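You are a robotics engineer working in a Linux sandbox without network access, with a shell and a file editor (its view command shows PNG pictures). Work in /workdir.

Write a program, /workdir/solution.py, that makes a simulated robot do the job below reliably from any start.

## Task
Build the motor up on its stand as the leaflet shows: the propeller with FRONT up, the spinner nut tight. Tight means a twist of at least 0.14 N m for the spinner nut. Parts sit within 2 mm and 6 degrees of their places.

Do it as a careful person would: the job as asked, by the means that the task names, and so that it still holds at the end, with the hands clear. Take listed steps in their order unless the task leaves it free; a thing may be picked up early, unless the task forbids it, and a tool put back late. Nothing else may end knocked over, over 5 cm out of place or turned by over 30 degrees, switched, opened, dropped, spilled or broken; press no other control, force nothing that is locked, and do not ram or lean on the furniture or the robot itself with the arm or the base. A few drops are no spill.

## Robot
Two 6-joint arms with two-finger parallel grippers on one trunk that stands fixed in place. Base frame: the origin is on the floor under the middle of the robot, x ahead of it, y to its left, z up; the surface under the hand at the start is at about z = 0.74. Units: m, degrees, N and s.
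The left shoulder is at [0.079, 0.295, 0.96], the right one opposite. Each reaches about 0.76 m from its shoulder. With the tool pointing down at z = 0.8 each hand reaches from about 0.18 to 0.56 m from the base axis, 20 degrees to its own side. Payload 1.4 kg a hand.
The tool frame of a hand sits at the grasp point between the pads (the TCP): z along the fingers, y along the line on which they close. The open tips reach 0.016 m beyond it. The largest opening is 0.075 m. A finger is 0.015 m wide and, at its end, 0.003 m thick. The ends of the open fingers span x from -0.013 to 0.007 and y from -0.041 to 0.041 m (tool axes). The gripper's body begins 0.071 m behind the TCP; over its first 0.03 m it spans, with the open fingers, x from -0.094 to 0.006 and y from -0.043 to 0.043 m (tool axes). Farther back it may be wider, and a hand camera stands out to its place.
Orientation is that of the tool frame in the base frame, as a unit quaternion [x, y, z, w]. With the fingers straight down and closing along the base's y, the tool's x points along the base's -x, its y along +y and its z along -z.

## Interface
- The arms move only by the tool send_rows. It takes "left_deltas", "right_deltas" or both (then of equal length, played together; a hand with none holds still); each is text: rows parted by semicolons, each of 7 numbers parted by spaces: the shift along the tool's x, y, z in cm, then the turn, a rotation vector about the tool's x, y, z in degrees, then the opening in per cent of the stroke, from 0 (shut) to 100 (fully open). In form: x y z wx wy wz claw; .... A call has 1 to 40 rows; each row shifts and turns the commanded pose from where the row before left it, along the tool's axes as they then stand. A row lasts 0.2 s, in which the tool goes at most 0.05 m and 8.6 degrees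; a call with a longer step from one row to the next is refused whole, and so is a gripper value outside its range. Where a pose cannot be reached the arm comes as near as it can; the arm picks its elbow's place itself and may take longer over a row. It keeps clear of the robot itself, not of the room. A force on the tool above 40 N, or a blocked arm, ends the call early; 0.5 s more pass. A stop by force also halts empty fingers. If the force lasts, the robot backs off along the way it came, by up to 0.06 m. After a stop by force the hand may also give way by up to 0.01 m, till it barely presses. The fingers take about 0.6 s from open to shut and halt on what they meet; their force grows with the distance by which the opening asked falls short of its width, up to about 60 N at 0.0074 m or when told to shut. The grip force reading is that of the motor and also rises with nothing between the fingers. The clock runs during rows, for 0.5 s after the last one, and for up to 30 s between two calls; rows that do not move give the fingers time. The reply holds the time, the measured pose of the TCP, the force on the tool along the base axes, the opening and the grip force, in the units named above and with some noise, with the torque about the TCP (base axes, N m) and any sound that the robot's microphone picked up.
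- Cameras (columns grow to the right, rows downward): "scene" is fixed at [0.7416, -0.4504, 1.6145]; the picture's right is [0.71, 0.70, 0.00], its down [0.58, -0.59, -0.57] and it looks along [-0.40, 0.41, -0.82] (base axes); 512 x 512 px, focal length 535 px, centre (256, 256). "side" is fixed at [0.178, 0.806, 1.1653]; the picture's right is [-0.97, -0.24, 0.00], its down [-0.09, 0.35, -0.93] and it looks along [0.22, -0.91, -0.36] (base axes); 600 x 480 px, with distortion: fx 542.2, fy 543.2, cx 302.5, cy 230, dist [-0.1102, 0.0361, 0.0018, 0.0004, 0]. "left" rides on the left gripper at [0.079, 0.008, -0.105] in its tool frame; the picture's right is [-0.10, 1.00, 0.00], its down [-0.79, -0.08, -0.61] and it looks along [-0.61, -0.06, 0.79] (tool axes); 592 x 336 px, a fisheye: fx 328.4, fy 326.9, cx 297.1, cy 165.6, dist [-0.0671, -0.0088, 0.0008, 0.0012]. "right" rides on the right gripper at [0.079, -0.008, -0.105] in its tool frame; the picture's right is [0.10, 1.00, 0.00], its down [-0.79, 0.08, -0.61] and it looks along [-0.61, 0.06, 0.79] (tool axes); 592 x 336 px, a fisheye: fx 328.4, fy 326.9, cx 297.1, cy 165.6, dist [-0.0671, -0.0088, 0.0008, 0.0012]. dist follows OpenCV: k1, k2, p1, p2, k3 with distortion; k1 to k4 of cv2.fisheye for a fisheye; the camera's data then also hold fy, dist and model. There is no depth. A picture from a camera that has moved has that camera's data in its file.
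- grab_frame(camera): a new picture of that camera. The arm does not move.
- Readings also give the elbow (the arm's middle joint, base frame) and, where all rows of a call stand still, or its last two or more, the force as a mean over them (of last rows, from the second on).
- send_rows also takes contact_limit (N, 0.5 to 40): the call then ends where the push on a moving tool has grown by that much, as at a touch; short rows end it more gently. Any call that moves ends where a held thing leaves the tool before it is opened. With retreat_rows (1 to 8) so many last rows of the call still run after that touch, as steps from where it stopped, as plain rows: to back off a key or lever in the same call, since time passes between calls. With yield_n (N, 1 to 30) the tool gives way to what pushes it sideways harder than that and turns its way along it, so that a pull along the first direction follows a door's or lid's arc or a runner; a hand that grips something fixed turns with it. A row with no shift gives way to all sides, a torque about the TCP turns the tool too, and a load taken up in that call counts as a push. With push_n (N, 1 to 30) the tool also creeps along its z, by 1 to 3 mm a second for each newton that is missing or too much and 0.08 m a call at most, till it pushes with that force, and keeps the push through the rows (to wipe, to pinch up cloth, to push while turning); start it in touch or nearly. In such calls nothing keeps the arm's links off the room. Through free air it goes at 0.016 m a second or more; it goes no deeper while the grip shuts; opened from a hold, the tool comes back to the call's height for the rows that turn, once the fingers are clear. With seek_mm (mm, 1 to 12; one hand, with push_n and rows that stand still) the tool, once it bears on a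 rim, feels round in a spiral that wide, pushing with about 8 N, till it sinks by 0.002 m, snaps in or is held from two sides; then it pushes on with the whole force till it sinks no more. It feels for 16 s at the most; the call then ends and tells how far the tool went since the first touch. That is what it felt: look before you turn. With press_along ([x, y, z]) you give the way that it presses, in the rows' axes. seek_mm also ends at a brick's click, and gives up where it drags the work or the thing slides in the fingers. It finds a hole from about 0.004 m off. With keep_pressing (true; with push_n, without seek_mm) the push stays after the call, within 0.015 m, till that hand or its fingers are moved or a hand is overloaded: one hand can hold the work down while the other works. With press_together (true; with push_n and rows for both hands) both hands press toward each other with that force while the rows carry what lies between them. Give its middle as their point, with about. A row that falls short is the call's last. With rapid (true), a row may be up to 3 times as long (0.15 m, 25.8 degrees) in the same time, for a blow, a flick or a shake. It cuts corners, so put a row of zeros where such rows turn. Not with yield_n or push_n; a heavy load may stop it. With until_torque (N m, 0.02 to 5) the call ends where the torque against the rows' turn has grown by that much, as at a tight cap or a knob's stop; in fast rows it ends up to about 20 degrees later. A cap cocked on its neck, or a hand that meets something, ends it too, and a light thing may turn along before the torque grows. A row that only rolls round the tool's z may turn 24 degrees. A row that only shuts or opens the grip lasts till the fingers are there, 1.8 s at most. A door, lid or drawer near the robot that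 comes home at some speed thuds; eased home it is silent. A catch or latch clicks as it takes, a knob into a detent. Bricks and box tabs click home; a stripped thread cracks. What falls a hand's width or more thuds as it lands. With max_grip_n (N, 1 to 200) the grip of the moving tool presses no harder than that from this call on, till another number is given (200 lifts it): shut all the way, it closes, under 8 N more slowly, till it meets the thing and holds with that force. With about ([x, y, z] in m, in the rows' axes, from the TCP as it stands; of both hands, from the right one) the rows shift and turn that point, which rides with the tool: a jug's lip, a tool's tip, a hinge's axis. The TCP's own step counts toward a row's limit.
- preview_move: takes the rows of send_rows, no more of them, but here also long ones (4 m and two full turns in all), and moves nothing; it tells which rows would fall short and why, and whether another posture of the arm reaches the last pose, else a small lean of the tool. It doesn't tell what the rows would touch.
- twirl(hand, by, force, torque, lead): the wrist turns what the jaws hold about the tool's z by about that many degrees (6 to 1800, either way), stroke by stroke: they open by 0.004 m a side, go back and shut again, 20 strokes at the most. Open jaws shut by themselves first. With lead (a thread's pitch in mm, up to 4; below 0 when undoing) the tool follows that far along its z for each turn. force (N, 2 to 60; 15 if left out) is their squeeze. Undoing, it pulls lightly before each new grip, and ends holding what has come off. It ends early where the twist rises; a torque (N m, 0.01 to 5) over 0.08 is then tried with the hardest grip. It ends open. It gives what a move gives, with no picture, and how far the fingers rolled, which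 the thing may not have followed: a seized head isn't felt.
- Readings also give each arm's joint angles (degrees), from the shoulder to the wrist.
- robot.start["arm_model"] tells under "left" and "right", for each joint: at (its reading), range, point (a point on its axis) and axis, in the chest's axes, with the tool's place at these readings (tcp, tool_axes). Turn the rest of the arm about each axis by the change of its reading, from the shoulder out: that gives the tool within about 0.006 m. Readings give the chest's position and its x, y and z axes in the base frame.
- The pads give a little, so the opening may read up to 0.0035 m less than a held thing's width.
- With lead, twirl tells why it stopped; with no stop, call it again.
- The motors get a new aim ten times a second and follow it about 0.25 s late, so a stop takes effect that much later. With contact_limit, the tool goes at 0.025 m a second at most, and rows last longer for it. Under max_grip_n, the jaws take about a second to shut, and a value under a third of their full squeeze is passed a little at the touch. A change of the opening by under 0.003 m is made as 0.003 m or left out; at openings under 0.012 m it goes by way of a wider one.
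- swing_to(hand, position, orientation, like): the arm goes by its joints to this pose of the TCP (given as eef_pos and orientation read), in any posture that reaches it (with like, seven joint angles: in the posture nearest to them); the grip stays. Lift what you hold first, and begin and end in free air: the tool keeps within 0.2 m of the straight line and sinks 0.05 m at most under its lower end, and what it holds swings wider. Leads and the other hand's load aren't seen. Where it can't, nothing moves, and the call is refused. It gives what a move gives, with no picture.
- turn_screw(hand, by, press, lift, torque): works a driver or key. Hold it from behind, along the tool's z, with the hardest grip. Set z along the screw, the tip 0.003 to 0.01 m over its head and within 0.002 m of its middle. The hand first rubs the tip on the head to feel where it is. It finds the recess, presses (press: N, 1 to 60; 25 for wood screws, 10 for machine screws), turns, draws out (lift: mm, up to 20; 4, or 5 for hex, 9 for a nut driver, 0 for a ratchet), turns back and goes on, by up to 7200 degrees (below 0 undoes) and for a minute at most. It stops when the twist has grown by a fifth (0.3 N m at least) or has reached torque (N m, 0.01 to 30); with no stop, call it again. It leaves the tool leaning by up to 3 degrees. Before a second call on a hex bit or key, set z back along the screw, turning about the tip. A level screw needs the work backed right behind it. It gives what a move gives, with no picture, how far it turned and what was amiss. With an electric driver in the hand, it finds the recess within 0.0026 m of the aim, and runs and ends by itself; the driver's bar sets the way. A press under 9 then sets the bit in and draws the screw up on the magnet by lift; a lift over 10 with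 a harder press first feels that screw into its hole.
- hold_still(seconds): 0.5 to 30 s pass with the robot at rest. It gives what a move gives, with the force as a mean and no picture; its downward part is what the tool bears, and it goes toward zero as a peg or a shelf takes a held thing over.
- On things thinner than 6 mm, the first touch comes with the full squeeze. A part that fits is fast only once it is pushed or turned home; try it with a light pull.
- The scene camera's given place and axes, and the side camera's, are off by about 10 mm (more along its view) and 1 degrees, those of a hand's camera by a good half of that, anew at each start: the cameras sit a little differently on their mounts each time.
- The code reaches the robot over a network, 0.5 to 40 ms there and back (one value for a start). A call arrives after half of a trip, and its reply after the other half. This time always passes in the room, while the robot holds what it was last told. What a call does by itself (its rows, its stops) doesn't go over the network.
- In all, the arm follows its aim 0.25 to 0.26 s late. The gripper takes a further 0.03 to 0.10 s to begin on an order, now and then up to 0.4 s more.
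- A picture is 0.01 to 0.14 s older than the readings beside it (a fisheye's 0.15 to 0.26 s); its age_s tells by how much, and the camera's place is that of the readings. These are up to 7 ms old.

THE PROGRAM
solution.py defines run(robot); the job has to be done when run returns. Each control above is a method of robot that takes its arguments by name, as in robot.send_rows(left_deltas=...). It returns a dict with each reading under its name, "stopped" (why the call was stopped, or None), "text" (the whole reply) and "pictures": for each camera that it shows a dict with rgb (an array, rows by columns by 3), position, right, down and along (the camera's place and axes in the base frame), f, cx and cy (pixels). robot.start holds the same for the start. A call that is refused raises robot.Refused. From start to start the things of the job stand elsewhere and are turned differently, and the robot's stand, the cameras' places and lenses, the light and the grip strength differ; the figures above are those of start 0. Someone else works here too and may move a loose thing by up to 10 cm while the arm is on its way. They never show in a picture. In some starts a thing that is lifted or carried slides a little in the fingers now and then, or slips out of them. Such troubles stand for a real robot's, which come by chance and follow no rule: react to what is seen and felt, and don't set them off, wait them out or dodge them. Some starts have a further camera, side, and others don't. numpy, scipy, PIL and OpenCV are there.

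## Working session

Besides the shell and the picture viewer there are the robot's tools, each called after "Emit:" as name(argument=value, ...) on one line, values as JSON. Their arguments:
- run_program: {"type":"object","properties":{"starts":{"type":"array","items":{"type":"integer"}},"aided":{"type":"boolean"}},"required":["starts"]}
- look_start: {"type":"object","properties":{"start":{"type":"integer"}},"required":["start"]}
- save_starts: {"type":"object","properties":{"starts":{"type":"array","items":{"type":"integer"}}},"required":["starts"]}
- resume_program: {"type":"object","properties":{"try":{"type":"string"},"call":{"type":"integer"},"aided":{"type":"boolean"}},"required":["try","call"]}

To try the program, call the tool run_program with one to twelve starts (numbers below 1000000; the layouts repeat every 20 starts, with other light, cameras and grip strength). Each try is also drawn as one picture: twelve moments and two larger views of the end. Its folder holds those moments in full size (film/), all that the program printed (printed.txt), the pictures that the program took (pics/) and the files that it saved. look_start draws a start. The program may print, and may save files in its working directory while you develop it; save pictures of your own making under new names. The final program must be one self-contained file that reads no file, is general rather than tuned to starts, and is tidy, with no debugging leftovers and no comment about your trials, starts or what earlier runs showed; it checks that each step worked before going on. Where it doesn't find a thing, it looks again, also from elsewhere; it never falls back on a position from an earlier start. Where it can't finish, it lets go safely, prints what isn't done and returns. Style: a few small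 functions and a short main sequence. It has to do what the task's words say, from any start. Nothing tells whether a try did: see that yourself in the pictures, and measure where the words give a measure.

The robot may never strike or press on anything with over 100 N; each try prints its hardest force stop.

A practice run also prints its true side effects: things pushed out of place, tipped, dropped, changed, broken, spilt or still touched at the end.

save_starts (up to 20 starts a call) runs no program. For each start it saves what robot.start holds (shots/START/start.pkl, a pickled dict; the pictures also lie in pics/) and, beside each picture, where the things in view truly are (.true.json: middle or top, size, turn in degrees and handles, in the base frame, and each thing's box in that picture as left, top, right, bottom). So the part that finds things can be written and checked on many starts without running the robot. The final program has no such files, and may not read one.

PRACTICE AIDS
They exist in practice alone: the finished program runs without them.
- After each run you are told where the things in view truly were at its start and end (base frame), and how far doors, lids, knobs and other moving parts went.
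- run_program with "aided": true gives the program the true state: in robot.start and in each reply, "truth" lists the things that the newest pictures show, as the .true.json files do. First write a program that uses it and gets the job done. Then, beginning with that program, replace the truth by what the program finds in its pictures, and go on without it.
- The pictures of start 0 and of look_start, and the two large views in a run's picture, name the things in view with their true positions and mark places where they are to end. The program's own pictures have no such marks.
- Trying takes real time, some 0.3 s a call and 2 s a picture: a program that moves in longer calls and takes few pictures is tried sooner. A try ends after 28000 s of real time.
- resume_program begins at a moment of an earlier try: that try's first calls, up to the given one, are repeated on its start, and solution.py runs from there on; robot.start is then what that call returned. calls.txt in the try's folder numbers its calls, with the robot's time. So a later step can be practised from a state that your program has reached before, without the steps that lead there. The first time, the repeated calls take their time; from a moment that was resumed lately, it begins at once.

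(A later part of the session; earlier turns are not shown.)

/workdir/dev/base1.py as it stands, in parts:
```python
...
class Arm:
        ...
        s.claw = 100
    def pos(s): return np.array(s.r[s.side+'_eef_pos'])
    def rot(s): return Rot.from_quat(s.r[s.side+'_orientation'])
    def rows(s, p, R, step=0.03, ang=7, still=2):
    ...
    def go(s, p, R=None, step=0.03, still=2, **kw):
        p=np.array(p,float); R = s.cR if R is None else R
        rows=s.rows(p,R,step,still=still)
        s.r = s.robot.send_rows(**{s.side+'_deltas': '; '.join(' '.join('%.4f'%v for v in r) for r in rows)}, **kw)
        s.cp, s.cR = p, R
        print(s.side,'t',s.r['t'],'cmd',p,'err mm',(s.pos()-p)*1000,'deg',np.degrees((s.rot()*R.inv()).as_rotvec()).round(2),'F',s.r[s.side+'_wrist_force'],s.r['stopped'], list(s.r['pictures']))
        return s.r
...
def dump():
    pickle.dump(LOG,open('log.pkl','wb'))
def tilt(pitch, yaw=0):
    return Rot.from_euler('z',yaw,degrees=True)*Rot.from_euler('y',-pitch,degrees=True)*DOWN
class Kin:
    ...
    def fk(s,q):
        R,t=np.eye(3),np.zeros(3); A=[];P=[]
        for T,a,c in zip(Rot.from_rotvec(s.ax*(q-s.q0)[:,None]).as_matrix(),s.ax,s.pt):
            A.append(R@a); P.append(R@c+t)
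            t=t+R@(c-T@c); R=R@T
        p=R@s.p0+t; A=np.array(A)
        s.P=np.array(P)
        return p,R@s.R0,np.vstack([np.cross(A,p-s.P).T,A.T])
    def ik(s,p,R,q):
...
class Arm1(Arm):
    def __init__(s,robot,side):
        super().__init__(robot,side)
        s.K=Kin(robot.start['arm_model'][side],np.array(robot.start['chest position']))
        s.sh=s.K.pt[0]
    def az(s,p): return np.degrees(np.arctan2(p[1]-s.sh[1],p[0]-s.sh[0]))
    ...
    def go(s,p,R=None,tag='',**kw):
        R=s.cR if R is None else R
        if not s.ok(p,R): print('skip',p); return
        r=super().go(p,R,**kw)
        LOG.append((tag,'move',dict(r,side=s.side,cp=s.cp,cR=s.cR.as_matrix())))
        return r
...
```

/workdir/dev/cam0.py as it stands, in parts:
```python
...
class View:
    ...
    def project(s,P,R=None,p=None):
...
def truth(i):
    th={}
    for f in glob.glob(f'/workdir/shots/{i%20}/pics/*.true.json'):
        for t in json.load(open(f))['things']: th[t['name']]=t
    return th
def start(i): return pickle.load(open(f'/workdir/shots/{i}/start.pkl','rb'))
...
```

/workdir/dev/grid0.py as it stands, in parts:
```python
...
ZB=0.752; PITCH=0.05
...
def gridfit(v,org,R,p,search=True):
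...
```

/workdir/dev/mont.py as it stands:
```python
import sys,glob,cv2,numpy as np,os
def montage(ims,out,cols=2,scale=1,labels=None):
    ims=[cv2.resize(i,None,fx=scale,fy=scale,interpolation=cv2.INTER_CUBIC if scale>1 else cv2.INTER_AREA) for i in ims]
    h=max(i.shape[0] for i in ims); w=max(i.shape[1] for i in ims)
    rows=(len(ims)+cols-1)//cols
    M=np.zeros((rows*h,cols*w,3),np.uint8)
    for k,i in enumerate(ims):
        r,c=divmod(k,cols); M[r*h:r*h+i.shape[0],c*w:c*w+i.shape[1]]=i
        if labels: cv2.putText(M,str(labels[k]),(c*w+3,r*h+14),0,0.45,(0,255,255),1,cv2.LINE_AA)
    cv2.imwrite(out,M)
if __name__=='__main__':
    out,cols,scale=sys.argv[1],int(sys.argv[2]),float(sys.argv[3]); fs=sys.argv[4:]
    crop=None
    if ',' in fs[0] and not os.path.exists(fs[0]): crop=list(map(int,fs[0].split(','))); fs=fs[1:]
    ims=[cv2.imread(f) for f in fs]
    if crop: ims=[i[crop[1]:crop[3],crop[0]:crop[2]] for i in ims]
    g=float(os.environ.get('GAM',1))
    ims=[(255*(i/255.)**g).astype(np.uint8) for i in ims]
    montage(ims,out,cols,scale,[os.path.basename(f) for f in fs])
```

```bash
cd /workdir/dev; cat > fit0.py <<'EOF'
from grid0 import *
V=pickle.load(open('v4.pkl','rb')); s=start(4)
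for side in ('right','left'):
    K=Kin(s['arm_model'][side],np.array([0,0,0.96]))
    D=[v for i,v in enumerate(V) if v['side']==side and i!=1]
    M=[]
    for v in D:
        m=v['move']; w=View(v['pic']); Rt=Rot.from_quat(m[side+'_orientation']).as_matrix(); pt=np.array(m[side+'_eef_pos'])
        v['qr']=np.radians(m[side+'_joint angles'])[K.use]
        pk,Rk,_=K.fk(v['qr'])
        M.append(np.r_[Rt.T@(w.p-pt)*1000,np.degrees(Rot.from_matrix(Rt.T@w.R).as_rotvec()),(pk-pt)*1000])
    M=np.array(M); print(M.mean(0),M.std(0))
    mp=M.mean(0)[:3]/1000; mR=Rot.from_rotvec(M.mean(0)[3:6],degrees=True).as_matrix()
    for v in D:
        w=View(v['pic']); Rt=w.R@mR.T; v['q']=K.ik(w.p-Rt@mp,Rt,v['qr'])[0]; v['qc']=K.ik(v['move']['cp'],v['move']['cR'],v['qr'])[0]
    lag=np.array([v['qc']-v['q'] for v in D]); print('lag',np.degrees(lag.min(0)),np.degrees(lag.max(0)))
    def grav(q):
        p,R,J=K.fk(q); P=K.P; A=J[3:].T
        ms=[(1.0,(P[1]+P[2])/2,2),(1.0,(P[2]+P[3])/2,3),(0.4,P[4],4),(0.4,P[5],5),(0.7,p+R@[-0.035,0,-0.11],6)]
        t=np.zeros(6)
        for m,c,n in ms: t[:n]+=(np.cross(c-P[:n],[0,0,-9.8*m])*A[:n]).sum(1)
        return t
    for v in D: v['g']=grav(v['q'])
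    def res(x,sd):
        o=[]
        for v,l in zip(D,lag-lag.mean(0)):
            p,R,J=K.fk(v['q']+np.radians(x[:6]+x[12:18]*v['g']+x[18:24]*np.degrees(l)+x[30:36]*np.tanh(v['g']/0.1)+x[36:42]*(v['q']-K.q0)))
            pc=p+R@(mp+x[6:9]/1000); Rc=R@Rot.from_rotvec(x[9:12],degrees=True).as_matrix()@mR
            B=Rot.from_rotvec(x[27:30],degrees=True).as_matrix(); pc=K.pt[0]+B@(pc-K.pt[0])+x[24:27]/1000; Rc=B@Rc
            tcp=-mR.T@mp
            o.append(np.r_[(pc+Rc@tcp-v['p']-v['R']@tcp)*1000/0.3,np.degrees(Rot.from_matrix(Rc@v['R'].T).as_rotvec())/0.06])
        return np.r_[np.ravel(o),x/sd]
    for name,on in (('off',[1,1,0,0,0,0,0]),('grav',[1,1,1,0,0,0,0]),('lag',[1,1,1,1,0,0,0]),('base',[1,1,1,1,1,0,0]),('back',[1,1,1,1,0,1,0]),('scale',[1,1,1,1,0,1,1]),('all',[1]*7)):
        sd=np.repeat(on,6)*np.r_[[2]*6,5,5,5,.5,.5,.5,[2]*6,[1]*6,3,3,3,1,1,1,[.5]*6,[1]*6]+1e-5
        r=least_squares(lambda u:res(u*sd,sd),np.zeros(42),max_nfev=6); e=r.fun[:-42].reshape(-1,6)*[.3,.3,.3,.06,.06,.06]
        print(side,name,e.std(0).round(2)); 
        if name in('lag','back','all'): print((r.x*sd).reshape(-1,6)[np.array(on)>0].round(2))
EOF
OMP_NUM_THREADS=1 python3 fit0.py
```

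```text
[  79.6382   -8.1805 -104.6407  -30.6785  -27.5922   81.0645   -0.022     0.0356   -0.0349] [0.3159 0.3241 0.2022 0.0742 0.0662 0.0734 0.2773 0.2155 0.2877]
lag [-0.2797 -1.0178 -0.9819 -1.2627 -0.4692 -0.7067] [0.5103 0.9947 0.8386 0.777  1.0306 0.8983]
right off [2.19 3.24 1.81 0.37 0.28 0.23]
right grav [1.34 2.68 0.89 0.33 0.23 0.23]
right lag [1.34 2.68 0.88 0.26 0.22 0.21]
[[ -1.62   4.12  -5.54   2.63  -2.11  -1.54]
 [-14.36   5.22   9.17  -0.09  -0.19  -0.19]
 [ -0.    -0.22   0.73   0.26   5.95   1.01]
 [ -0.17  -0.03   0.05   0.29  -0.54  -0.1 ]]
right base [0.28 0.33 0.26 0.06 0.08 0.07]
right back [1.32 2.68 0.88 0.26 0.23 0.21]
[[ -1.62   3.88  -5.16   2.65  -2.12  -1.53]
 [-14.31   5.17   9.21  -0.07  -0.21  -0.19]
 [ -0.    -0.22   0.71   0.22   1.51   1.  ]
 [ -0.16  -0.02   0.05   0.31  -0.53  -0.09]
 [ -0.     0.24  -0.32   0.06   0.58   0.62]]
right scale [0.89 1.64 0.82 0.24 0.22 0.36]
right all [0.25 0.31 0.19 0.05 0.04 0.05]
[[ -0.6    0.66  -0.3    2.59  -2.35  -0.65]
 [-13.62   5.29  12.24  -0.22  -0.03  -0.14]
 [ -0.    -0.02   0.15   0.36  -0.35   0.06]
 [ -0.66  -0.06  -0.03  -0.02  -0.25  -0.24]
 [ 13.59  -0.87  -3.01  -0.1   -1.23  -0.15]
 [ -0.     0.04  -0.02   0.16  -0.16   0.04]
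 [  0.14   0.65   0.17   0.16  -0.35   0.01]]
[  79.2142    8.6655 -104.4718  -28.4649  -31.2142   91.7608    0.135    -0.0239   -0.0443] [0.6079 0.3143 0.2711 0.0926 0.0581 0.0635 0.2268 0.207  0.2537]
lag [-0.4045 -1.0442 -1.2337 -1.1148 -0.8083 -0.2775] [0.3131 1.1635 0.787  0.5344 0.5257 0.7093]
left off [1.01 1.24 0.69 0.24 0.26 0.15]
left grav [0.95 1.12 0.6  0.22 0.2  0.14]
left lag [0.82 0.85 0.56 0.23 0.2  0.13]
[[ 0.86 -0.34 -0.26 -0.07  2.1   1.14]
 [-5.11 -0.82  4.   -0.47 -0.03 -0.06]
 [-0.    0.03  0.06  0.46  2.8   0.49]
 [-0.58 -0.05  0.04  0.1   0.01 -0.18]]
left base [0.38 0.5  0.48 0.12 0.11 0.09]
left back [0.7  0.87 0.58 0.23 0.17 0.13]
[[ 0.86 -0.46  0.15 -0.47  2.08  1.12]
 [-4.32 -0.78  3.32 -0.49  0.39 -0.06]
 [ 0.    0.04 -0.03  0.12 -0.21  0.37]
 [-0.59 -0.07  0.04  0.11  0.05 -0.22]
 [-0.   -0.03  0.01  0.28 -0.28  0.23]]
left scale [0.54 0.79 0.57 0.22 0.17 0.15]
left all [0.28 0.52 0.48 0.12 0.08 0.09]
[[ 0.56 -0.29  0.23  0.12  2.41  0.94]
 [-5.06 -0.15  3.14 -0.35  0.1  -0.06]
 [-0.    0.1  -0.06  0.31  0.17 -0.05]
 [-0.53 -0.04  0.    0.02 -0.11 -0.21]
 [ 0.68 -2.41 -2.55 -0.39 -0.78 -0.14]
 [-0.   -0.02  0.01  0.18 -0.01 -0.03]
 [ 0.01 -0.31  0.06  0.09 -0.29  0.01]]
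```

```bash
cd /workdir; cat dev/base1.py > solution.py; cat >> solution.py <<'EOF'
def qsend(A,qs,**kw):
    rows=[]
    for q in qs:
        p,R,_=A.K.fk(q); R=Rot.from_matrix(R)
        rows.append([*(A.cR.inv().apply(p-A.cp)*100),*(A.cR.inv()*R).as_rotvec(degrees=True),A.claw]); A.cp,A.cR=p,R
    A.r=A.robot.send_rows(**{A.side+'_deltas': '; '.join(' '.join('%.5f'%v for v in r) for r in rows)}, **kw)
    return A.r
def run(robot):
    L,R=Arm1(robot,'left'),Arm1(robot,'right')
    A=L; p0=np.array([0.42,0.1,0.88]); R.go([0.3,-0.35,0.95],tilt(10,0)); R0=tilt(20,A.az(p0))
    A.go(p0,R0,still=0)
    for i in range(5):
        A.r=robot.hold_still(seconds=0.5); print(A.r['t'],(A.pos()-p0)*1000)
    d=np.radians([.3,-.8,.57,-.46,.38,.42])
    rng=np.random.default_rng(1); T=rng.normal(0,0.004,(7,3))
    for name,amps in (('none',[]),('fast2.5',np.linspace(2.5,0.8,10)),('fast3.5',np.linspace(3.5,0.8,14)),('fast2',np.linspace(2,0.8,20)),('slow',np.linspace(1.8,0.8,8)),('slowlong',np.linspace(1.6,0.6,16))):
        E=[]
        for t in T:
            q=A.K.ik(p0+t,R0.as_matrix(),A.K.q0)[0]
            qs=[q]+[q+d*a*(-1)**i for i,a in enumerate(amps) for _ in range(2 if name[0]=='s' else 1)]+[q]
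            qsend(A,qs); E.append(np.r_[(A.pos()-p0-t)*1000,(A.rot()*R0.inv()).as_rotvec(degrees=True)])
        print(name,A.r['t'],np.mean(E,0).round(2),np.std(E,0).round(2))
    print('descents')
    for sp in (0.001,0.003):
      E=[];F=[]
      for t in T:
        A.go(p0+t+[0,0,0.05],R0,still=0)
        qs=[A.K.ik(p0+t+[0,0,z],R0.as_matrix(),A.K.q0)[0] for z in np.arange(0.03,-1e-5,-sp)]
        qsend(A,qs); E.append(np.r_[(A.pos()-p0-t)*1000,(A.rot()*R0.inv()).as_rotvec(degrees=True)])
      print(np.array(E).round(2))
EOF
```

```text
(no output)
```

Emit:
run_program(starts=[4,5], aided=true)

```text
start 4: the program ran to its end; ended at 257 s after 77 calls; force stops 0; side effects: none; picture: runs/005_start4/film.png
truly, at the start (base frame, m): wound stator middle [0.342, 0.325, 0.763], turned -179.0 degrees; motor bell middle [0.52, 0.276, 0.785], turned 153.0 degrees; drive hub middle [0.328, 0.175, 0.768], turned -90.0 degrees; spinner backplate middle [0.328, -0.205, 0.766], turned -90.0 degrees; large propeller middle [0.453, -0.25, 0.769], turned -90.0 degrees; propeller washer middle [0.328, -0.285, 0.766], turned -90.0 degrees; spinner nut middle [0.443, 0.315, 0.77], turned -90.0 degrees; motor stand middle [0.368, -0.015, 0.794], turned -90.0 degrees; motor board middle [0.358, -0.015, 0.755], turned -90.0 degrees; motor leaflet middle [0.674, -0.117, 0.873], turned -87.0 degrees
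truly, at the end (base frame, m): wound stator middle [0.342, 0.325, 0.763], turned -179.0 degrees; motor bell middle [0.52, 0.276, 0.785], turned 153.0 degrees; drive hub middle [0.328, 0.175, 0.768], turned -90.0 degrees; spinner backplate middle [0.328, -0.205, 0.766], turned -90.0 degrees; large propeller middle [0.453, -0.25, 0.769], turned -90.0 degrees; propeller washer middle [0.328, -0.285, 0.766], turned -90.0 degrees; spinner nut middle [0.443, 0.315, 0.77], turned -90.0 degrees; motor stand middle [0.368, -0.015, 0.794], turned -90.0 degrees; motor board middle [0.358, -0.015, 0.755], turned -90.0 degrees; motor leaflet middle [0.674, -0.117, 0.873], turned -87.0 degrees; trailing edge strip middle [0.58, -0.528, 0.755], turned 6.0 degrees; top spar middle [0.583, -0.58, 0.756], turned 0.0 degrees; leading edge dowel middle [0.583, -0.614, 0.756], turned 0.0 degrees
1.06  0.37 -1.34  0.07  0.22  0.16] [0.63 0.2  0.61 0.07 0.09 0.13]
slow 126.5 [-0.99 -0.25 -1.44  0.14  0.23  0.05] [0.85 0.57 1.27 0.06 0.16 0.16]
slowlong 177.9 [-1.3  -0.   -2.11  0.2   0.29  0.16] [0.9  0.28 1.12 0.09 0.13 0.12]
descents
left t 178.8 cmd [0.4214 0.1033 0.9313] err mm [ -2.3823  -1.1865 -11.9217] deg [0.81 1.25 0.34] F [0.1, 0.3, -2.6] None []
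left t 186.5 cmd [0.4148 0.1036 0.9318] err mm [ 0.8126  0.6786 -7.8855] deg [0.78 1.03 0.24] F [0.1, 0.7, -1.0] None []
left t 194.2 cmd [0.4179 0.1023 0.9315] err mm [ 0.8478  0.0755 -6.3583] deg [0.74 0.9  0.22] F [2.4, -1.2, -1.8] None []
left t 201.9 cmd [0.4212 0.1001 0.9322] err mm [ 0.6235 -0.3137 -2.4869] deg [0.63 0.82 0.1 ] F [-0.5, 0.8, -2.0] None []
left t 209.6 cmd [0.4171 0.0993 0.9281] err mm [-0.2542 -0.5484 -3.3715] deg [0.68 1.03 0.09] F [0.2, 0.0, -2.9] None []
left t 217.3 cmd [0.4224 0.1002 0.9288] err mm [ 0.0046 -2.5589 -0.5302] deg [0.64 0.93 0.2 ] F [-1.8, 0.6, -2.7] None []
left t 225.0 cmd [0.4169 0.099  0.93  ] err mm [ 2.8276 -1.0712 -1.8326] deg [0.71 1.14 0.08] F [-3.0, 2.0, -2.6] None []
[[ 1.92 -1.69  8.78 -0.1  -0.41  0.4 ]
 [ 3.11 -1.72  9.11 -0.1  -0.55  0.16]
 [ 3.55 -2.32 11.04 -0.1  -0.55  0.16]
 [ 3.42 -1.81 12.21 -0.07 -0.44  0.15]
 [ 3.95 -2.65 14.93 -0.18 -0.41  0.13]
 [ 4.   -4.16 16.07 -0.12 -0.55  0.27]
 [ 6.13 -3.57 18.27 -0.21 -0.52  0.14]]
left t 232.7 cmd [0.4214 0.1033 0.9313] err mm [ 1.7177 -4.0865  2.0783] deg [0.67 1.06 0.23] F [-1.6, -1.0, -3.1] None []
left t 236.3 cmd [0.4148 0.1036 0.9318] err mm [ 3.9126 -1.4214  3.1145] deg [0.78 1.03 0.24] F [-1.6, 0.4, -2.3] None []
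left t 240.0 cmd [0.4179 0.1023 0.9315] err mm [ 3.0478 -2.5245  4.7417] deg [0.63 0.82 0.1 ] F [-3.7, 2.0, -2.4] None []
left t 243.7 cmd [0.4212 0.1001 0.9322] err mm [ 3.9235 -2.6137  6.0131] deg [0.54 0.49 0.11] F [-1.6, 1.6, -1.7] None []
left t 247.3 cmd [0.4171 0.0993 0.9281] err mm [ 4.0458 -1.7484  2.4285] deg [0.71 1.14 0.08] F [0.3, 0.2, -2.0] None []
left t 251.0 cmd [0.4224 0.1002 0.9288] err mm [ 3.7046 -4.0589  7.4698] deg [0.27 0.42 0.16] F [-2.6, -0.4, -2.0] None []
left t 254.7 cmd [0.4169 0.099  0.93  ] err mm [ 5.3276 -1.3712  2.1674] deg [0.71 1.14 0.08] F [-1.0, 0.6, -2.3] None []
[[ 5.92 -4.69 18.08 -0.12 -0.55  0.27]
 [ 6.21 -3.32 17.41 -0.07 -0.44  0.15]
 [ 6.25 -3.62 18.14 -0.1  -0.55  0.16]
 [ 6.32 -3.11 18.91 -0.12 -0.55  0.27]
 [ 6.05 -3.85 18.73 -0.21 -0.52  0.14]
 [ 5.9  -4.96 19.17 -0.09 -0.44  0.26]
 [ 7.33 -3.87 19.77 -0.18 -0.41  0.13]]

start 5: the program ran to its end; ended at 258 s after 77 calls; force stops 0; side effects: none; picture: runs/005_start5/film.png
truly, at the start (base frame, m): wound stator middle [0.286, 0.235, 0.763], turned -80.0 degrees; motor bell middle [0.256, -0.049, 0.785], turned -73.0 degrees; drive hub middle [0.328, 0.125, 0.768], turned -90.0 degrees; spinner backplate middle [0.328, -0.255, 0.766], turned -90.0 degrees; large propeller middle [0.453, -0.3, 0.769], turned -90.0 degrees; propeller washer middle [0.328, -0.335, 0.766], turned -90.0 degrees; spinner nut middle [0.443, 0.265, 0.77], turned -90.0 degrees; motor stand middle [0.368, -0.065, 0.794], turned -90.0 degrees; motor board middle [0.358, -0.065, 0.755], turned -90.0 degrees; motor leaflet middle [0.66, -0.129, 0.873], turned -90.0 degrees
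truly, at the end (base frame, m): wound stator middle [0.286, 0.235, 0.763], turned -80.0 degrees; motor bell middle [0.256, -0.049, 0.785], turned -73.0 degrees; drive hub middle [0.328, 0.125, 0.768], turned -90.0 degrees; spinner backplate middle [0.328, -0.255, 0.766], turned -90.0 degrees; large propeller middle [0.453, -0.3, 0.769], turned -90.0 degrees; propeller washer middle [0.328, -0.335, 0.766], turned -90.0 degrees; spinner nut middle [0.443, 0.265, 0.77], turned -90.0 degrees; motor stand middle [0.368, -0.065, 0.794], turned -90.0 degrees; motor board middle [0.358, -0.065, 0.755], turned -90.0 degrees; motor leaflet middle [0.66, -0.129, 0.873], turned -90.0 degrees; trailing edge strip middle [0.58, -0.578, 0.755], turned 6.0 degrees; top spar middle [0.583, -0.63, 0.756], turned 0.0 degrees
.21  0.13  0.14  0.03] [0.43 0.61 0.28 0.1  0.08 0.12]
slow 126.7 [-0.85 -0.15 -1.6   0.19  0.17  0.01] [0.68 0.3  1.08 0.06 0.15 0.07]
slowlong 178.1 [-0.45  0.05 -1.53  0.23  0.15  0.17] [0.68 0.53 0.53 0.1  0.1  0.04]
descents
left t 179.0 cmd [0.4214 0.1033 0.9313] err mm [-1.4823 -1.2865 -9.5217] deg [0.85 0.87 0.22] F [-0.6, -0.2, -2.9] None []
left t 186.7 cmd [0.4148 0.1036 0.9318] err mm [ 0.1126  1.4786 -7.5855] deg [0.87 0.87 0.11] F [-2.6, 1.4, -3.8] None []
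left t 194.4 cmd [0.4179 0.1023 0.9315] err mm [-0.0522  0.5755 -5.9583] deg [ 0.78  0.89 -0.02] F [-4.7, 2.4, -3.4] None []
left t 202.1 cmd [0.4212 0.1001 0.9322] err mm [ 2.0235 -0.0137 -0.3869] deg [0.54 0.47 0.06] F [-2.9, 1.9, -2.4] None []
left t 209.8 cmd [0.4171 0.0993 0.9281] err mm [ 2.5458  0.4516 -3.5715] deg [ 0.95  1.08 -0.01] F [0.0, 1.0, -3.1] None []
left t 217.6 cmd [0.4224 0.1002 0.9288] err mm [ 1.8046 -1.2589  0.9698] deg [0.71 0.68 0.1 ] F [-2.7, 0.8, -1.9] None []
left t 225.3 cmd [0.4169 0.099  0.93  ] err mm [ 3.9276 -0.0712 -0.6326] deg [ 0.78  0.89 -0.02] F [0.0, -0.3, -3.3] None []
[[ 1.92 -2.09  9.18 -0.04 -0.69  0.27]
 [ 2.71 -1.52  9.31  0.06 -0.48  0.04]
 [ 3.55 -1.62 11.54  0.01 -0.58  0.15]
 [ 4.22 -2.01 13.71  0.03 -0.59  0.04]
 [ 5.15 -1.85 14.33  0.08 -0.48 -0.07]
 [ 5.8  -3.76 16.37  0.01 -0.58  0.15]
 [ 6.23 -2.07 17.27  0.08 -0.48 -0.07]]
left t 232.9 cmd [0.4214 0.1033 0.9313] err mm [ 2.8177 -3.7865  2.8783] deg [0.73 0.79 0.09] F [0.5, -0.2, -2.9] None []
left t 236.6 cmd [0.4148 0.1036 0.9318] err mm [ 5.4126 -2.3214  2.6145] deg [0.76 0.9  0.09] F [0.7, 1.0, -2.5] None []
left t 240.3 cmd [0.4179 0.1023 0.9315] err mm [ 4.2478 -2.0245  4.6417] deg [0.56 0.58 0.05] F [-1.2, 1.1, -1.8] None []
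left t 244.0 cmd [0.4212 0.1001 0.9322] err mm [ 4.1235 -1.5137  6.8131] deg [0.51 0.36 0.06] F [-0.5, -0.4, -1.9] None []
left t 247.7 cmd [0.4171 0.0993 0.9281] err mm [ 5.8458 -0.4484  1.0285] deg [ 0.98  1.19 -0.02] F [-1.2, 0.9, -2.5] None []
left t 251.3 cmd [0.4224 0.1002 0.9288] err mm [ 4.6046 -2.3589  7.9698] deg [0.48 0.25 0.07] F [-2.9, 1.5, -2.6] None []
left t 255.0 cmd [0.4169 0.099  0.93  ] err mm [ 5.2276 -0.8712  1.6674] deg [ 0.95  1.08 -0.01] F [0.4, 0.1, -3.5] None []
[[ 6.32 -4.79 18.68 -0.04 -0.69  0.27]
 [ 6.61 -3.32 17.41  0.03 -0.59  0.04]
 [ 6.75 -3.52 19.04  0.03 -0.59  0.04]
 [ 6.92 -4.41 18.71  0.02 -0.72 -0.09]
 [ 7.05 -2.55 18.23  0.08 -0.48 -0.07]
 [ 7.   -4.26 20.17  0.01 -0.58  0.15]
 [ 7.93 -2.97 19.37  0.04 -0.61 -0.1 ]]
```

```bash
cd /workdir; ls -la --time-style=full-iso runs/ solution.py; for d in $(ls -d runs/* | tail -2); do grep -v '^left t' $d/printed.txt; done
```

```text
-rw-r--r-- 1 agent agent 5289 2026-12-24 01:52:02.168554639 +0000 solution.py

runs/:
total 28
drwxr-xr-x 7 agent agent 4096 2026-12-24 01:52:45.183501506 +0000 .
drwxr-xr-x 8 agent agent 4096 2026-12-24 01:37:46.547541862 +0000 ..
drwxr-xr-x 3 agent agent 4096 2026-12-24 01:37:22.075542961 +0000 002_start12
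drwxr-xr-x 4 agent agent 4096 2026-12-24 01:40:02.907535739 +0000 003_start0
drwxr-xr-x 4 agent agent 4096 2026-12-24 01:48:29.519512987 +0000 004_start4
drwxr-xr-x 4 agent agent 4096 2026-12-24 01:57:34.015488535 +0000 005_start4
drwxr-xr-x 4 agent agent 4096 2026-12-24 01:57:30.123488709 +0000 005_start5
right t 3.2 cmd [ 0.3  -0.35  0.95] err mm [-1.1 -2.4  1.9] deg [-0.33 -0.1  -0.14] F [-1.4, 1.1, 1.1] None []
6.1 [-6.3  3.   0.8]
7.1 [-6.2  2.9  0.9]
8.1 [-6.1  2.9  0.9]
9.1 [-6.1  2.8  0.9]
10.1 [-6.   2.8  1. ]
none 16.6 [-1.15 -0.07  1.1  -0.28  0.08 -0.03] [2.37 0.55 2.49 0.21 0.37 0.12]
fast2.5 37.0 [-0.95  0.65 -0.94  0.04  0.27 -0.04] [0.29 0.48 0.52 0.05 0.12 0.13]
fast3.5 63.1 [-0.52 -0.16 -1.54  0.06  0.22  0.09] [0.59 0.76 0.48 0.11 0.13 0.11]
fast2 97.6 [-1.06  0.37 -1.34  0.07  0.22  0.16] [0.63 0.2  0.61 0.07 0.09 0.13]
slow 126.5 [-0.99 -0.25 -1.44  0.14  0.23  0.05] [0.85 0.57 1.27 0.06 0.16 0.16]
slowlong 177.9 [-1.3  -0.   -2.11  0.2   0.29  0.16] [0.9  0.28 1.12 0.09 0.13 0.12]
descents
[[ 1.92 -1.69  8.78 -0.1  -0.41  0.4 ]
 [ 3.11 -1.72  9.11 -0.1  -0.55  0.16]
 [ 3.55 -2.32 11.04 -0.1  -0.55  0.16]
 [ 3.42 -1.81 12.21 -0.07 -0.44  0.15]
 [ 3.95 -2.65 14.93 -0.18 -0.41  0.13]
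 [ 4.   -4.16 16.07 -0.12 -0.55  0.27]
 [ 6.13 -3.57 18.27 -0.21 -0.52  0.14]]
[[ 5.92 -4.69 18.08 -0.12 -0.55  0.27]
 [ 6.21 -3.32 17.41 -0.07 -0.44  0.15]
 [ 6.25 -3.62 18.14 -0.1  -0.55  0.16]
 [ 6.32 -3.11 18.91 -0.12 -0.55  0.27]
 [ 6.05 -3.85 18.73 -0.21 -0.52  0.14]
 [ 5.9  -4.96 19.17 -0.09 -0.44  0.26]
 [ 7.33 -3.87 19.77 -0.18 -0.41  0.13]]
right t 3.0 cmd [ 0.3  -0.35  0.95] err mm [0.5 1.  2.7] deg [-0.46 -0.44 -0.04] F [0.4, -0.1, 1.1] None []
5.9 [1.6 1.8 7.5]
6.9 [1.6 1.8 7.4]
7.9 [1.5 1.8 7.3]
9.0 [1.5 1.8 7.2]
10.0 [1.4 1.8 7.2]
none 16.5 [ 0.08  2.41  0.87  0.34 -0.12  0.47] [2.19 1.07 3.06 0.27 0.52 0.11]
fast2.5 37.0 [-0.79  0.67 -1.13  0.15  0.23 -0.02] [0.38 0.27 0.28 0.07 0.1  0.06]
fast3.5 63.2 [-1.1   0.14 -1.3   0.12  0.21  0.03] [0.3  0.35 0.63 0.08 0.06 0.06]
fast2 97.7 [-0.87  0.28 -1.21  0.13  0.14  0.03] [0.43 0.61 0.28 0.1  0.08 0.12]
slow 126.7 [-0.85 -0.15 -1.6   0.19  0.17  0.01] [0.68 0.3  1.08 0.06 0.15 0.07]
slowlong 178.1 [-0.45  0.05 -1.53  0.23  0.15  0.17] [0.68 0.53 0.53 0.1  0.1  0.04]
descents
[[ 1.92 -2.09  9.18 -0.04 -0.69  0.27]
 [ 2.71 -1.52  9.31  0.06 -0.48  0.04]
 [ 3.55 -1.62 11.54  0.01 -0.58  0.15]
 [ 4.22 -2.01 13.71  0.03 -0.59  0.04]
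 [ 5.15 -1.85 14.33  0.08 -0.48 -0.07]
 [ 5.8  -3.76 16.37  0.01 -0.58  0.15]
 [ 6.23 -2.07 17.27  0.08 -0.48 -0.07]]
[[ 6.32 -4.79 18.68 -0.04 -0.69  0.27]
 [ 6.61 -3.32 17.41  0.03 -0.59  0.04]
 [ 6.75 -3.52 19.04  0.03 -0.59  0.04]
 [ 6.92 -4.41 18.71  0.02 -0.72 -0.09]
 [ 7.05 -2.55 18.23  0.08 -0.48 -0.07]
 [ 7.   -4.26 20.17  0.01 -0.58  0.15]
 [ 7.93 -2.97 19.37  0.04 -0.61 -0.1 ]]
```

```bash
cd /workdir; cat >> dev/base1.py <<'EOF'
def qsend(A,qs,**kw):
    rows=[]
    for q in qs:
        p,R,_=A.K.fk(q); R=Rot.from_matrix(R)
        rows.append([*(A.cR.inv().apply(p-A.cp)*100),*(A.cR.inv()*R).as_rotvec(degrees=True),A.claw]); A.cp,A.cR=p,R
    A.r=A.robot.send_rows(**{A.side+'_deltas': '; '.join(' '.join('%.5f'%v for v in r) for r in rows)}, **kw)
    return A.r
EOF
cat dev/base1.py > solution.py; cat >> solution.py <<'EOF'
def run(robot):
    L,R=Arm1(robot,'left'),Arm1(robot,'right')
    A=L; p0=np.array([0.42,0.1,0.88]); R0=tilt(20,A.az(p0))
    A.go(p0,R0,still=0)
    print(robot.preview_move(left_deltas='0 0 1 0 0 0 100')['text'])
    print(robot.preview_move(left_deltas='-30 0 0 0 0 0 100')['text'])
    d=np.radians([.3,-.8,.57,-.46,.38,.42])
    def show(tag): print(tag,'t',A.r['t'],((A.pos()-A.cp)*1000).round(1),(A.rot()*A.cR.inv()).as_rotvec(degrees=True).round(2),A.r['left_wrist_force'],A.r['stopped'])
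    def dith():
        q=A.K.ik(A.cp,A.cR.as_matrix(),A.K.q0)[0]
        qsend(A,[q+d*a*(-1)**i for i,a in enumerate(np.linspace(2.5,0.8,10))]+[q]); show('   dither')
    def line(dz,n,**kw):
        p=A.cp.copy(); qsend(A,[A.K.ik(p+[0,0,dz*(i+1)/n],R0.as_matrix(),A.K.q0)[0] for i in range(n)],**kw); show('dz %.3f n %d %s'%(dz,n,kw))
    dith()
    line(-0.02,20); dith()
    line(0.02,20); dith()
    line(-0.04,2); dith()
    line(0.04,2); dith()
    line(-0.02,5); line(0,1); line(0,1); line(0.02,5); line(0,1); line(0,1); dith()
    line(-0.02,5); line(-0.02,5); line(-0.02,5); line(-0.02,5); dith()
    line(-0.05,20,contact_limit=8); print(A.r['text'])
    line(0,2); line(-0.003,2); line(-0.003,2); line(-0.003,2); line(-0.003,2);line(0,2);line(0,2); line(0.03,4); dith()
    line(-0.015,3); line(0,15,push_n=8); print(A.r['text']); line(0,2); line(0.03,4); dith()
EOF
```

```text
(no output)
```

Emit:
run_program(starts=[4], aided=true)

```text
start 4: the program ran to its end; ended at 69 s after 39 calls; force stops 0; side effects: none; picture: runs/006_start4/film.png
truly, at the start (base frame, m): wound stator middle [0.342, 0.325, 0.763], turned -179.0 degrees; motor bell middle [0.52, 0.276, 0.785], turned 153.0 degrees; drive hub middle [0.328, 0.175, 0.768], turned -90.0 degrees; spinner backplate middle [0.328, -0.205, 0.766], turned -90.0 degrees; large propeller middle [0.453, -0.25, 0.769], turned -90.0 degrees; propeller washer middle [0.328, -0.285, 0.766], turned -90.0 degrees; spinner nut middle [0.443, 0.315, 0.77], turned -90.0 degrees; motor stand middle [0.368, -0.015, 0.794], turned -90.0 degrees; motor board middle [0.358, -0.015, 0.755], turned -90.0 degrees; motor leaflet middle [0.674, -0.117, 0.873], turned -87.0 degrees
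truly, at the end (base frame, m): wound stator middle [0.342, 0.325, 0.763], turned -179.0 degrees; motor bell middle [0.52, 0.276, 0.785], turned 153.0 degrees; drive hub middle [0.328, 0.175, 0.768], turned -90.0 degrees; spinner backplate middle [0.328, -0.205, 0.766], turned -90.0 degrees; large propeller middle [0.453, -0.25, 0.769], turned -90.0 degrees; propeller washer middle [0.328, -0.285, 0.766], turned -90.0 degrees; spinner nut middle [0.443, 0.315, 0.77], turned -90.0 degrees; motor stand middle [0.368, -0.015, 0.794], turned -90.0 degrees; motor board middle [0.358, -0.015, 0.755], turned -90.0 degrees; motor leaflet middle [0.674, -0.117, 0.873], turned -87.0 degrees
75
right_finger_force: 0.0
right_joint angles: [44.9, 18.5, 0.0, 83.5, 77.7, 90.3, 44.6]
right_elbow: [0.1329, -0.227, 1.2098]
left joints allow a turn about the tool's z of: [120.0, -120.0]
chest position: [-0.0, 0.0001, 0.9601]
chest axes: [[1.0, 0.0, 0.0001], [0.0, 1.0, 0.0], [-0.0001, 0.0, 1.0]]
stopped in row 19 (left hand): the force on the tool changed by as much as was asked; the commanded pose now lies on the row's line, as far along as the tool got
dz 0.000 n 2 {} t 49.5 [ 4.  -1.8 19.7] [-0.75 -0.89 -0.08] [-0.4, 0.0, 1.6] None
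dz -0.003 n 2 {} t 50.4 [ 4.  -1.7 22.6] [-0.75 -0.89 -0.08] [-1.3, 0.3, 3.3] None
dz -0.003 n 2 {} t 51.4 [ 3.9 -1.7 25.3] [-0.75 -0.89 -0.08] [-1.0, 1.1, 3.6] None
dz -0.003 n 2 {} t 52.3 [ 3.9 -1.7 28.2] [-0.75 -0.89 -0.08] [-0.9, -0.4, 4.7] None
dz -0.003 n 2 {} t 53.2 [ 3.8 -1.6 30.6] [-0.75 -0.89 -0.08] [-4.7, 2.7, 6.4] None
dz 0.000 n 2 {} t 54.1 [ 3.9 -1.5 30.7] [-0.75 -0.89 -0.08] [-3.2, 1.1, 6.8] None
dz 0.000 n 2 {} t 55.1 [ 3.9 -1.5 30.6] [-0.75 -0.89 -0.08] [-2.9, 1.2, 7.0] None
dz 0.030 n 4 {} t 56.4 [-1.   1.4  9.9] [-0.19  0.29 -0.15] [-0.6, 0.5, -2.3] None
   dither t 59.1 [ 2.6 -0.5 16.6] [-0.53 -0.58 -0.16] [0.5, 1.3, -0.6] None
dz -0.015 n 3 {} t 60.2 [ 6.  -2.3 25.1] [-0.81 -1.11 -0.07] [0.5, 0.5, 1.8] None
dz 0.000 n 15 {'push_n': 8} t 63.8 [ 6.7 -2.5 15.2] [-0.4  -0.15 -0.29] [-7.1, 4.2, 10.0] None
t: 63.8
left_eef_pos: [0.4267, 0.0975, 0.7682]
left_orientation: [0.249, 0.952, -0.047, 0.17]
left_wrist_force: [-7.1, 4.2, 10.0]
left_mean force: [-6.27, 4.05, 7.66]
left_ft_torque: [-0.23, 0.14, -0.12]
left_gripper_width: 0.0748
left_finger_force: 0.0
left_joint angles: [28.8, 37.8, 0.0, 105.3, 16.7, 89.6, -0.3]
left_elbow: [0.2188, 0.2119, 1.1689]
right_eef_pos: [0.2696, -0.049, 0.9775]
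right_orientation: [-0.003, 1.0, 0.0, 0.003]
right_wrist_force: [-0.2, -0.1, 0.2]
right_mean force: [0.06, -0.02, 0.07]
right_ft_torque: [-0.01, 0.01, 0.02]
right_gripper_width: 0.075
right_finger_force: 0.1
right_joint angles: [44.9, 18.5, 0.0, 83.5, 77.7, 90.3, 44.6]
right_elbow: [0.1329, -0.227, 1.2098]
left joints allow a turn about the tool's z of: [120.0, -120.0]
chest position: [-0.0001, 0.0001, 0.9601]
chest axes: [[1.0, 0.0, 0.0002], [0.0, 1.0, 0.0], [-0.0002, 0.0, 1.0]]
dz 0.000 n 2 {} t 64.7 [ 6.7 -2.5 15.2] [-0.4  -0.15 -0.29] [-5.4, 3.6, 9.8] None
dz 0.030 n 4 {} t 66.0 [  4.5  -1.6 -11.3] [ 0.04  0.72 -0.13] [0.3, 0.2, -2.9] None
   dither t 68.8 [ 8.7 -3.9 -2.6] [-0.47 -0.36 -0.17] [-2.4, 0.9, -0.1] None
```

```bash
cd /workdir; for d in $(ls -d runs/* | tail -1); do grep -v '^right\|^chest\|elbow' $d/printed.txt; done
```

```text
left t 2.0 cmd [0.42 0.1  0.88] err mm [-4.5  0.6  2.2] deg [-0.31  0.84  0.66] F [-6.0, 3.0, -0.6] None []
every row is in reach
left hand would fall short: row 1 (row 1: the arm can't take that pose from this posture; short by 0.168 m and 0.0 degrees; no clear posture reaches the last pose from here)
   dither t 4.7 [-0.8  0.5 -1.7] [-0.11  0.15 -0.13] [-1.4, 1.3, -0.7] None
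dz -0.020 n 20 {} t 9.2 [ 2.1 -1.   8. ] [-0.41 -0.49 -0.04] [2.1, -1.6, 2.6] None
   dither t 12.0 [-0.3  1.   0.4] [-0.14  0.18  0.12] [-1.5, 0.6, 0.2] None
dz 0.020 n 20 {} t 16.5 [-2.3  1.7 -9. ] [0.35 1.12 0.03] [-0.8, -0.9, -1.8] None
   dither t 19.2 [ 0.2  0.7 -0.6] [-0.03  0.01 -0.11] [-0.1, -0.7, -0.6] None
dz -0.040 n 2 {} t 20.2 [ 2.1 -1.4  5.3] [-0.39 -0.5  -0.15] [1.3, -1.5, 3.0] None
   dither t 22.9 [-0.4  0.3 -1.3] [-0.2   0.17 -0.26] [-0.7, 0.4, -1.3] None
dz 0.040 n 2 {} t 23.8 [-1.9  1.4 -7.9] [ 0.22  0.9  -0.23] [-0.1, 0.2, -1.8] None
   dither t 26.5 [-0.5  0.7 -0.6] [-0.14  0.04 -0.12] [-1.1, 0.6, -1.3] None
dz -0.020 n 5 {} t 28.1 [ 1.8 -1.   7.2] [-0.44 -0.6  -0.03] [0.7, -0.5, 1.2] None
dz 0.000 n 1 {} t 28.8 [ 1.7 -1.   7.1] [-0.44 -0.6  -0.03] [0.3, 0.1, 2.0] None
dz 0.000 n 1 {} t 29.5 [ 1.7 -1.   7. ] [-0.44 -0.6  -0.03] [0.1, -0.3, 1.6] None
dz 0.020 n 5 {} t 31.0 [-2.9  1.8 -8.1] [ 0.45  0.98 -0.05] [0.1, 0.3, -1.8] None
dz 0.000 n 1 {} t 31.8 [-2.8  1.8 -8.1] [ 0.45  0.98 -0.05] [0.2, 0.2, -1.3] None
dz 0.000 n 1 {} t 32.5 [-2.8  1.7 -8. ] [ 0.45  0.98 -0.05] [-0.4, -0.5, -1.5] None
   dither t 35.3 [-0.3  0.4 -0.6] [-0.25  0.07 -0.14] [-1.5, 1.9, -1.8] None
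dz -0.020 n 5 {} t 36.8 [ 1.3 -0.7  6.2] [-0.41 -0.49 -0.04] [0.2, -0.3, 2.0] None
dz -0.020 n 5 {} t 38.3 [ 2.2 -0.5  7. ] [-0.41 -0.49 -0.04] [0.6, -0.3, 1.9] None
dz -0.020 n 5 {} t 39.9 [ 3.5 -1.4  5.9] [-0.55 -0.57 -0.05] [0.0, 0.1, 1.7] None
dz -0.020 n 5 {} t 41.4 [ 2.7 -1.5  7.1] [-0.5  -0.47 -0.17] [-0.6, -0.2, 1.9] None
   dither t 44.2 [ 0.5  1.  -0.1] [-0.17 -0.07 -0.12] [1.7, -0.4, -1.3] None
dz -0.050 n 20 {'contact_limit': 8} t 48.6 [ 3.9 -1.8 19.7] [-0.75 -0.89 -0.08] [-1.2, 1.0, 2.8] stopped in row 19 (left hand): the force on the tool changed by as much as was asked; the commanded pose now lies on the row's line, as far along as the tool got
t: 48.6
left_eef_pos: [0.4239, 0.0982, 0.7697]
left_orientation: [0.247, 0.951, -0.048, 0.177]
left_wrist_force: [-1.2, 1.0, 2.8]
left_ft_torque: [-0.09, 0.03, -0.03]
left_gripper_width: 0.075
left_finger_force: 0.2
left_joint angles: [28.9, 36.6, 0.0, 107.2, 15.0, 89.7, -0.2]
left joints allow a turn about the tool's z of: [120.0, -120.0]
stopped in row 19 (left hand): the force on the tool changed by as much as was asked; the commanded pose now lies on the row's line, as far along as the tool got
dz 0.000 n 2 {} t 49.5 [ 4.  -1.8 19.7] [-0.75 -0.89 -0.08] [-0.4, 0.0, 1.6] None
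dz -0.003 n 2 {} t 50.4 [ 4.  -1.7 22.6] [-0.75 -0.89 -0.08] [-1.3, 0.3, 3.3] None
dz -0.003 n 2 {} t 51.4 [ 3.9 -1.7 25.3] [-0.75 -0.89 -0.08] [-1.0, 1.1, 3.6] None
dz -0.003 n 2 {} t 52.3 [ 3.9 -1.7 28.2] [-0.75 -0.89 -0.08] [-0.9, -0.4, 4.7] None
dz -0.003 n 2 {} t 53.2 [ 3.8 -1.6 30.6] [-0.75 -0.89 -0.08] [-4.7, 2.7, 6.4] None
dz 0.000 n 2 {} t 54.1 [ 3.9 -1.5 30.7] [-0.75 -0.89 -0.08] [-3.2, 1.1, 6.8] None
dz 0.000 n 2 {} t 55.1 [ 3.9 -1.5 30.6] [-0.75 -0.89 -0.08] [-2.9, 1.2, 7.0] None
dz 0.030 n 4 {} t 56.4 [-1.   1.4  9.9] [-0.19  0.29 -0.15] [-0.6, 0.5, -2.3] None
   dither t 59.1 [ 2.6 -0.5 16.6] [-0.53 -0.58 -0.16] [0.5, 1.3, -0.6] None
dz -0.015 n 3 {} t 60.2 [ 6.  -2.3 25.1] [-0.81 -1.11 -0.07] [0.5, 0.5, 1.8] None
dz 0.000 n 15 {'push_n': 8} t 63.8 [ 6.7 -2.5 15.2] [-0.4  -0.15 -0.29] [-7.1, 4.2, 10.0] None
t: 63.8
left_eef_pos: [0.4267, 0.0975, 0.7682]
left_orientation: [0.249, 0.952, -0.047, 0.17]
left_wrist_force: [-7.1, 4.2, 10.0]
left_mean force: [-6.27, 4.05, 7.66]
left_ft_torque: [-0.23, 0.14, -0.12]
left_gripper_width: 0.0748
left_finger_force: 0.0
left_joint angles: [28.8, 37.8, 0.0, 105.3, 16.7, 89.6, -0.3]
left joints allow a turn about the tool's z of: [120.0, -120.0]
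dz 0.000 n 2 {} t 64.7 [ 6.7 -2.5 15.2] [-0.4  -0.15 -0.29] [-5.4, 3.6, 9.8] None
dz 0.030 n 4 {} t 66.0 [  4.5  -1.6 -11.3] [ 0.04  0.72 -0.13] [0.3, 0.2, -2.9] None
   dither t 68.8 [ 8.7 -3.9 -2.6] [-0.47 -0.36 -0.17] [-2.4, 0.9, -0.1] None
```

```bash
cd /workdir/dev; export OMP_NUM_THREADS=1; cat > prof.py <<'EOF'
from grid0 import *
from mont import montage
V=pickle.load(open('v4.pkl','rb')); T=truth(4)
v=V[1]; w=View(v['pic']); R0=Rot.from_rotvec([-0.5,3,-0.8],degrees=True).as_matrix()@w.R
v['R'],v['p'],o=gridfit(w,np.array([0.358,-0.015]),v['R'],v['p']+[0.05,0,0],False); print(v['p']-w.p); pickle.dump(V,open('v4.pkl','wb')) if abs(v['p'][0]-w.p[0])<0.03 else None
ims=[]
for name,tag,rmax,z1 in (('motor stand','stand',.03,.84),('wound stator','wound stator',.03,.78),('motor bell','motor bell',.03,.825),('drive hub','drive hub',.02,.78),('spinner backplate','spinner backplate',.03,.78),('large propeller','large propeller',.02,.78),('propeller washer','propeller washer',.02,.78),('spinner nut','spinner nut',.02,.795)):
    c=np.array(T[name]['centre']); D=[v for v in V if v['tag']==tag]
    G=[]
    for v in D:
        f=np.sqrt(v['pic']['rgb'].astype(np.float32)); G.append((ndi.gaussian_filter(f,(.8,.8,0),order=(0,1,0)),ndi.gaussian_filter(f,(.8,.8,0),order=(1,0,0))))
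    def score(c,r,z):
        a=np.linspace(0,2*np.pi,60,endpoint=False); S=0
        P=np.stack(np.broadcast_arrays(c[0]+r[:,None]*np.cos(a),c[1]+r[:,None]*np.sin(a),z[:,None]),-1)
        for v,(gx,gy) in zip(D,G):
            uv=View(v['pic']).project(P,v['R'],v['p']).astype(np.float32); t=np.roll(uv,1,1)-np.roll(uv,-1,1); t/=np.linalg.norm(t,axis=-1,keepdims=True)
            g=cv2.remap(gx,uv[...,0],uv[...,1],1)*t[...,1:]-cv2.remap(gy,uv[...,0],uv[...,1],1)*t[...,:1]
            S=S+np.sqrt(np.linalg.norm(g,axis=-1)).mean(1)
        return S/len(D)
    Z,Rr=np.meshgrid(np.arange(z1,0.748,-0.0002),np.arange(0.001,rmax,0.0002),indexing='ij')
    def full(c): return np.concatenate([score(c,r,z) for r,z in zip(np.array_split(Rr.ravel(),5),np.array_split(Z.ravel(),5))]).reshape(Z.shape)
    def peaks(S):
        k=(S==ndi.maximum_filter(S,7)); o=np.argsort(-S[k])[:8]; return Rr[k][o],Z[k][o],S[k][o]
    r,z,s=peaks(full(c))
    from scipy.optimize import minimize
    x=minimize(lambda x:-score(c[:2]+x[:2]/1000,r[:2]+x[2:4]/1000,z[:2]+x[4:]/1000).sum(),np.zeros(6),method='Powell').x
    c[:2]+=x[:2]/1000; S=full(c); r,z,s=peaks(S)
    print(name,c[:2],' '.join('(%.1f,%.1f)%.2f'%(a*1000,(b-ZB)*1000,q) for a,b,q in zip(r,z,s)))
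    ims.append(cv2.applyColorMap((255*(S/S.max())**2).astype(np.uint8),cv2.COLORMAP_JET))
montage(ims,'../view/a.png',8,1.5)
EOF
python3 prof.py
```

```text
[ 0.0228 -0.0087 -0.0072]
motor stand [ 0.3682 -0.0147] (2.8,83.0)1.76 (6.2,83.8)1.25 (10.2,58.0)1.16 (1.0,79.6)1.04 (25.0,55.8)0.95 (7.0,58.0)0.84 (7.2,77.8)0.83 (7.4,79.8)0.78
wound stator [0.3419 0.3253] (7.2,21.0)1.54 (11.0,22.0)1.34 (18.4,19.4)1.31 (15.4,12.2)1.02 (6.8,3.0)1.00 (7.0,1.8)1.00 (13.8,12.6)0.98 (12.8,14.6)0.98
motor bell [0.5202 0.2762] (4.2,30.8)1.11 (22.6,30.0)1.04 (3.4,66.8)1.00 (1.0,58.8)1.00 (4.4,34.0)0.97 (1.0,49.8)0.94 (1.0,25.2)0.93 (4.6,36.2)0.92
drive hub [0.3281 0.1752] (3.0,18.4)1.75 (4.4,19.2)1.73 (12.8,20.0)1.54 (1.4,22.2)1.29 (1.2,24.6)1.15 (1.6,12.4)0.86 (13.2,12.8)0.82 (1.0,4.0)0.79
spinner backplate [ 0.3279 -0.2049] (3.2,18.0)1.62 (4.4,16.8)1.25 (23.0,16.8)0.99 (1.0,0.8)0.69 (3.4,25.6)0.64 (2.2,24.6)0.60 (1.0,-4.0)0.58 (1.6,26.6)0.57
large propeller [ 0.4533 -0.2498] (4.2,22.4)1.57 (2.8,19.6)1.23 (11.2,22.4)1.07 (1.0,27.2)0.96 (4.6,19.0)0.90 (1.0,5.0)0.80 (4.0,13.0)0.77 (4.4,14.0)0.76
propeller washer [ 0.3281 -0.2848] (4.6,16.0)1.48 (3.0,17.6)1.35 (12.0,15.8)1.34 (2.6,12.2)1.02 (1.0,8.0)0.99 (3.6,11.2)0.97 (1.0,13.2)0.92 (3.2,6.2)0.84
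spinner nut [0.4423 0.3149] (1.8,32.8)1.23 (1.8,36.8)0.97 (7.8,31.0)0.71 (11.0,23.4)0.54 (11.6,22.0)0.53 (11.8,21.0)0.53 (12.2,17.0)0.52 (12.4,0.4)0.48
```

```bash
cd /workdir/dev; export OMP_NUM_THREADS=1; cat > prof2.py <<'EOF'
from grid0 import *
from mont import montage
V=pickle.load(open('v4.pkl','rb')); T=truth(4)
PR={'motor stand':[(16,10),(25,50),(25,56),(10,58),(7,58),(7,82.5),(6,84),(3,84)],
'wound stator':[(20.5,2),(20.5,20),(11,22),(7.2,22)],
'motor bell':[(25,0),(25,27),(22.5,30),(4,30),(4,66),(3.3,67)],
'drive hub':[(13,12),(13,20),(4.3,20),(8,0)],'spinner backplate':[(23,12),(23,17),(4.3,17)],'large propeller':[(11,12),(11,22.5),(4.2,22.5)],'propeller washer':[(12,12),(12,16),(4.4,16)],
'spinner nut':[(13,0),(13,12),(11.8,21),(7.8,31),(1.8,35.5)]}
ims=[]
for name,k,zc in (('motor stand',25,70),('motor stand',3,60),('wound stator',36,10),('wound stator',35,10),('motor bell',46,30),('motor bell',44,30),('drive hub',31,15),('spinner backplate',19,15),('large propeller',15,15),('propeller washer',23,15),('spinner nut',41,18),('spinner nut',39,18)):
    v=V[k]; w=View(v['pic']); w.R,w.p=v['R'],v['p']; c=np.array(T[name]['centre'])+0.0001
    u0=np.round(w.project([c[0],c[1],ZB+zc/1000])).astype(int); h=80 if name in('motor stand','motor bell','spinner backplate') else 60; s=480/(2*h)
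    im=cv2.warpAffine((255*(w.rgb[...,::-1]/255.)**.7).astype(np.uint8),np.float32([[-s,0,240+s*u0[0]],[0,-s,240+s*u0[1]]]),(480,480),flags=cv2.INTER_CUBIC)
    a=np.linspace(0,2*np.pi,40,endpoint=False)
    for r,z in PR[name]:
        for u in (u0-w.project(np.c_[c[0]+r/1000*np.cos(a),c[1]+r/1000*np.sin(a),0*a+ZB+z/1000]))*s+240: cv2.circle(im,tuple((u*16).astype(int)),14,(255,255,0),-1,cv2.LINE_AA,4)
    ims.append(im)
montage(ims,'../view/a.png',4)
EOF
python3 prof2.py
```

```text
(no output)
```

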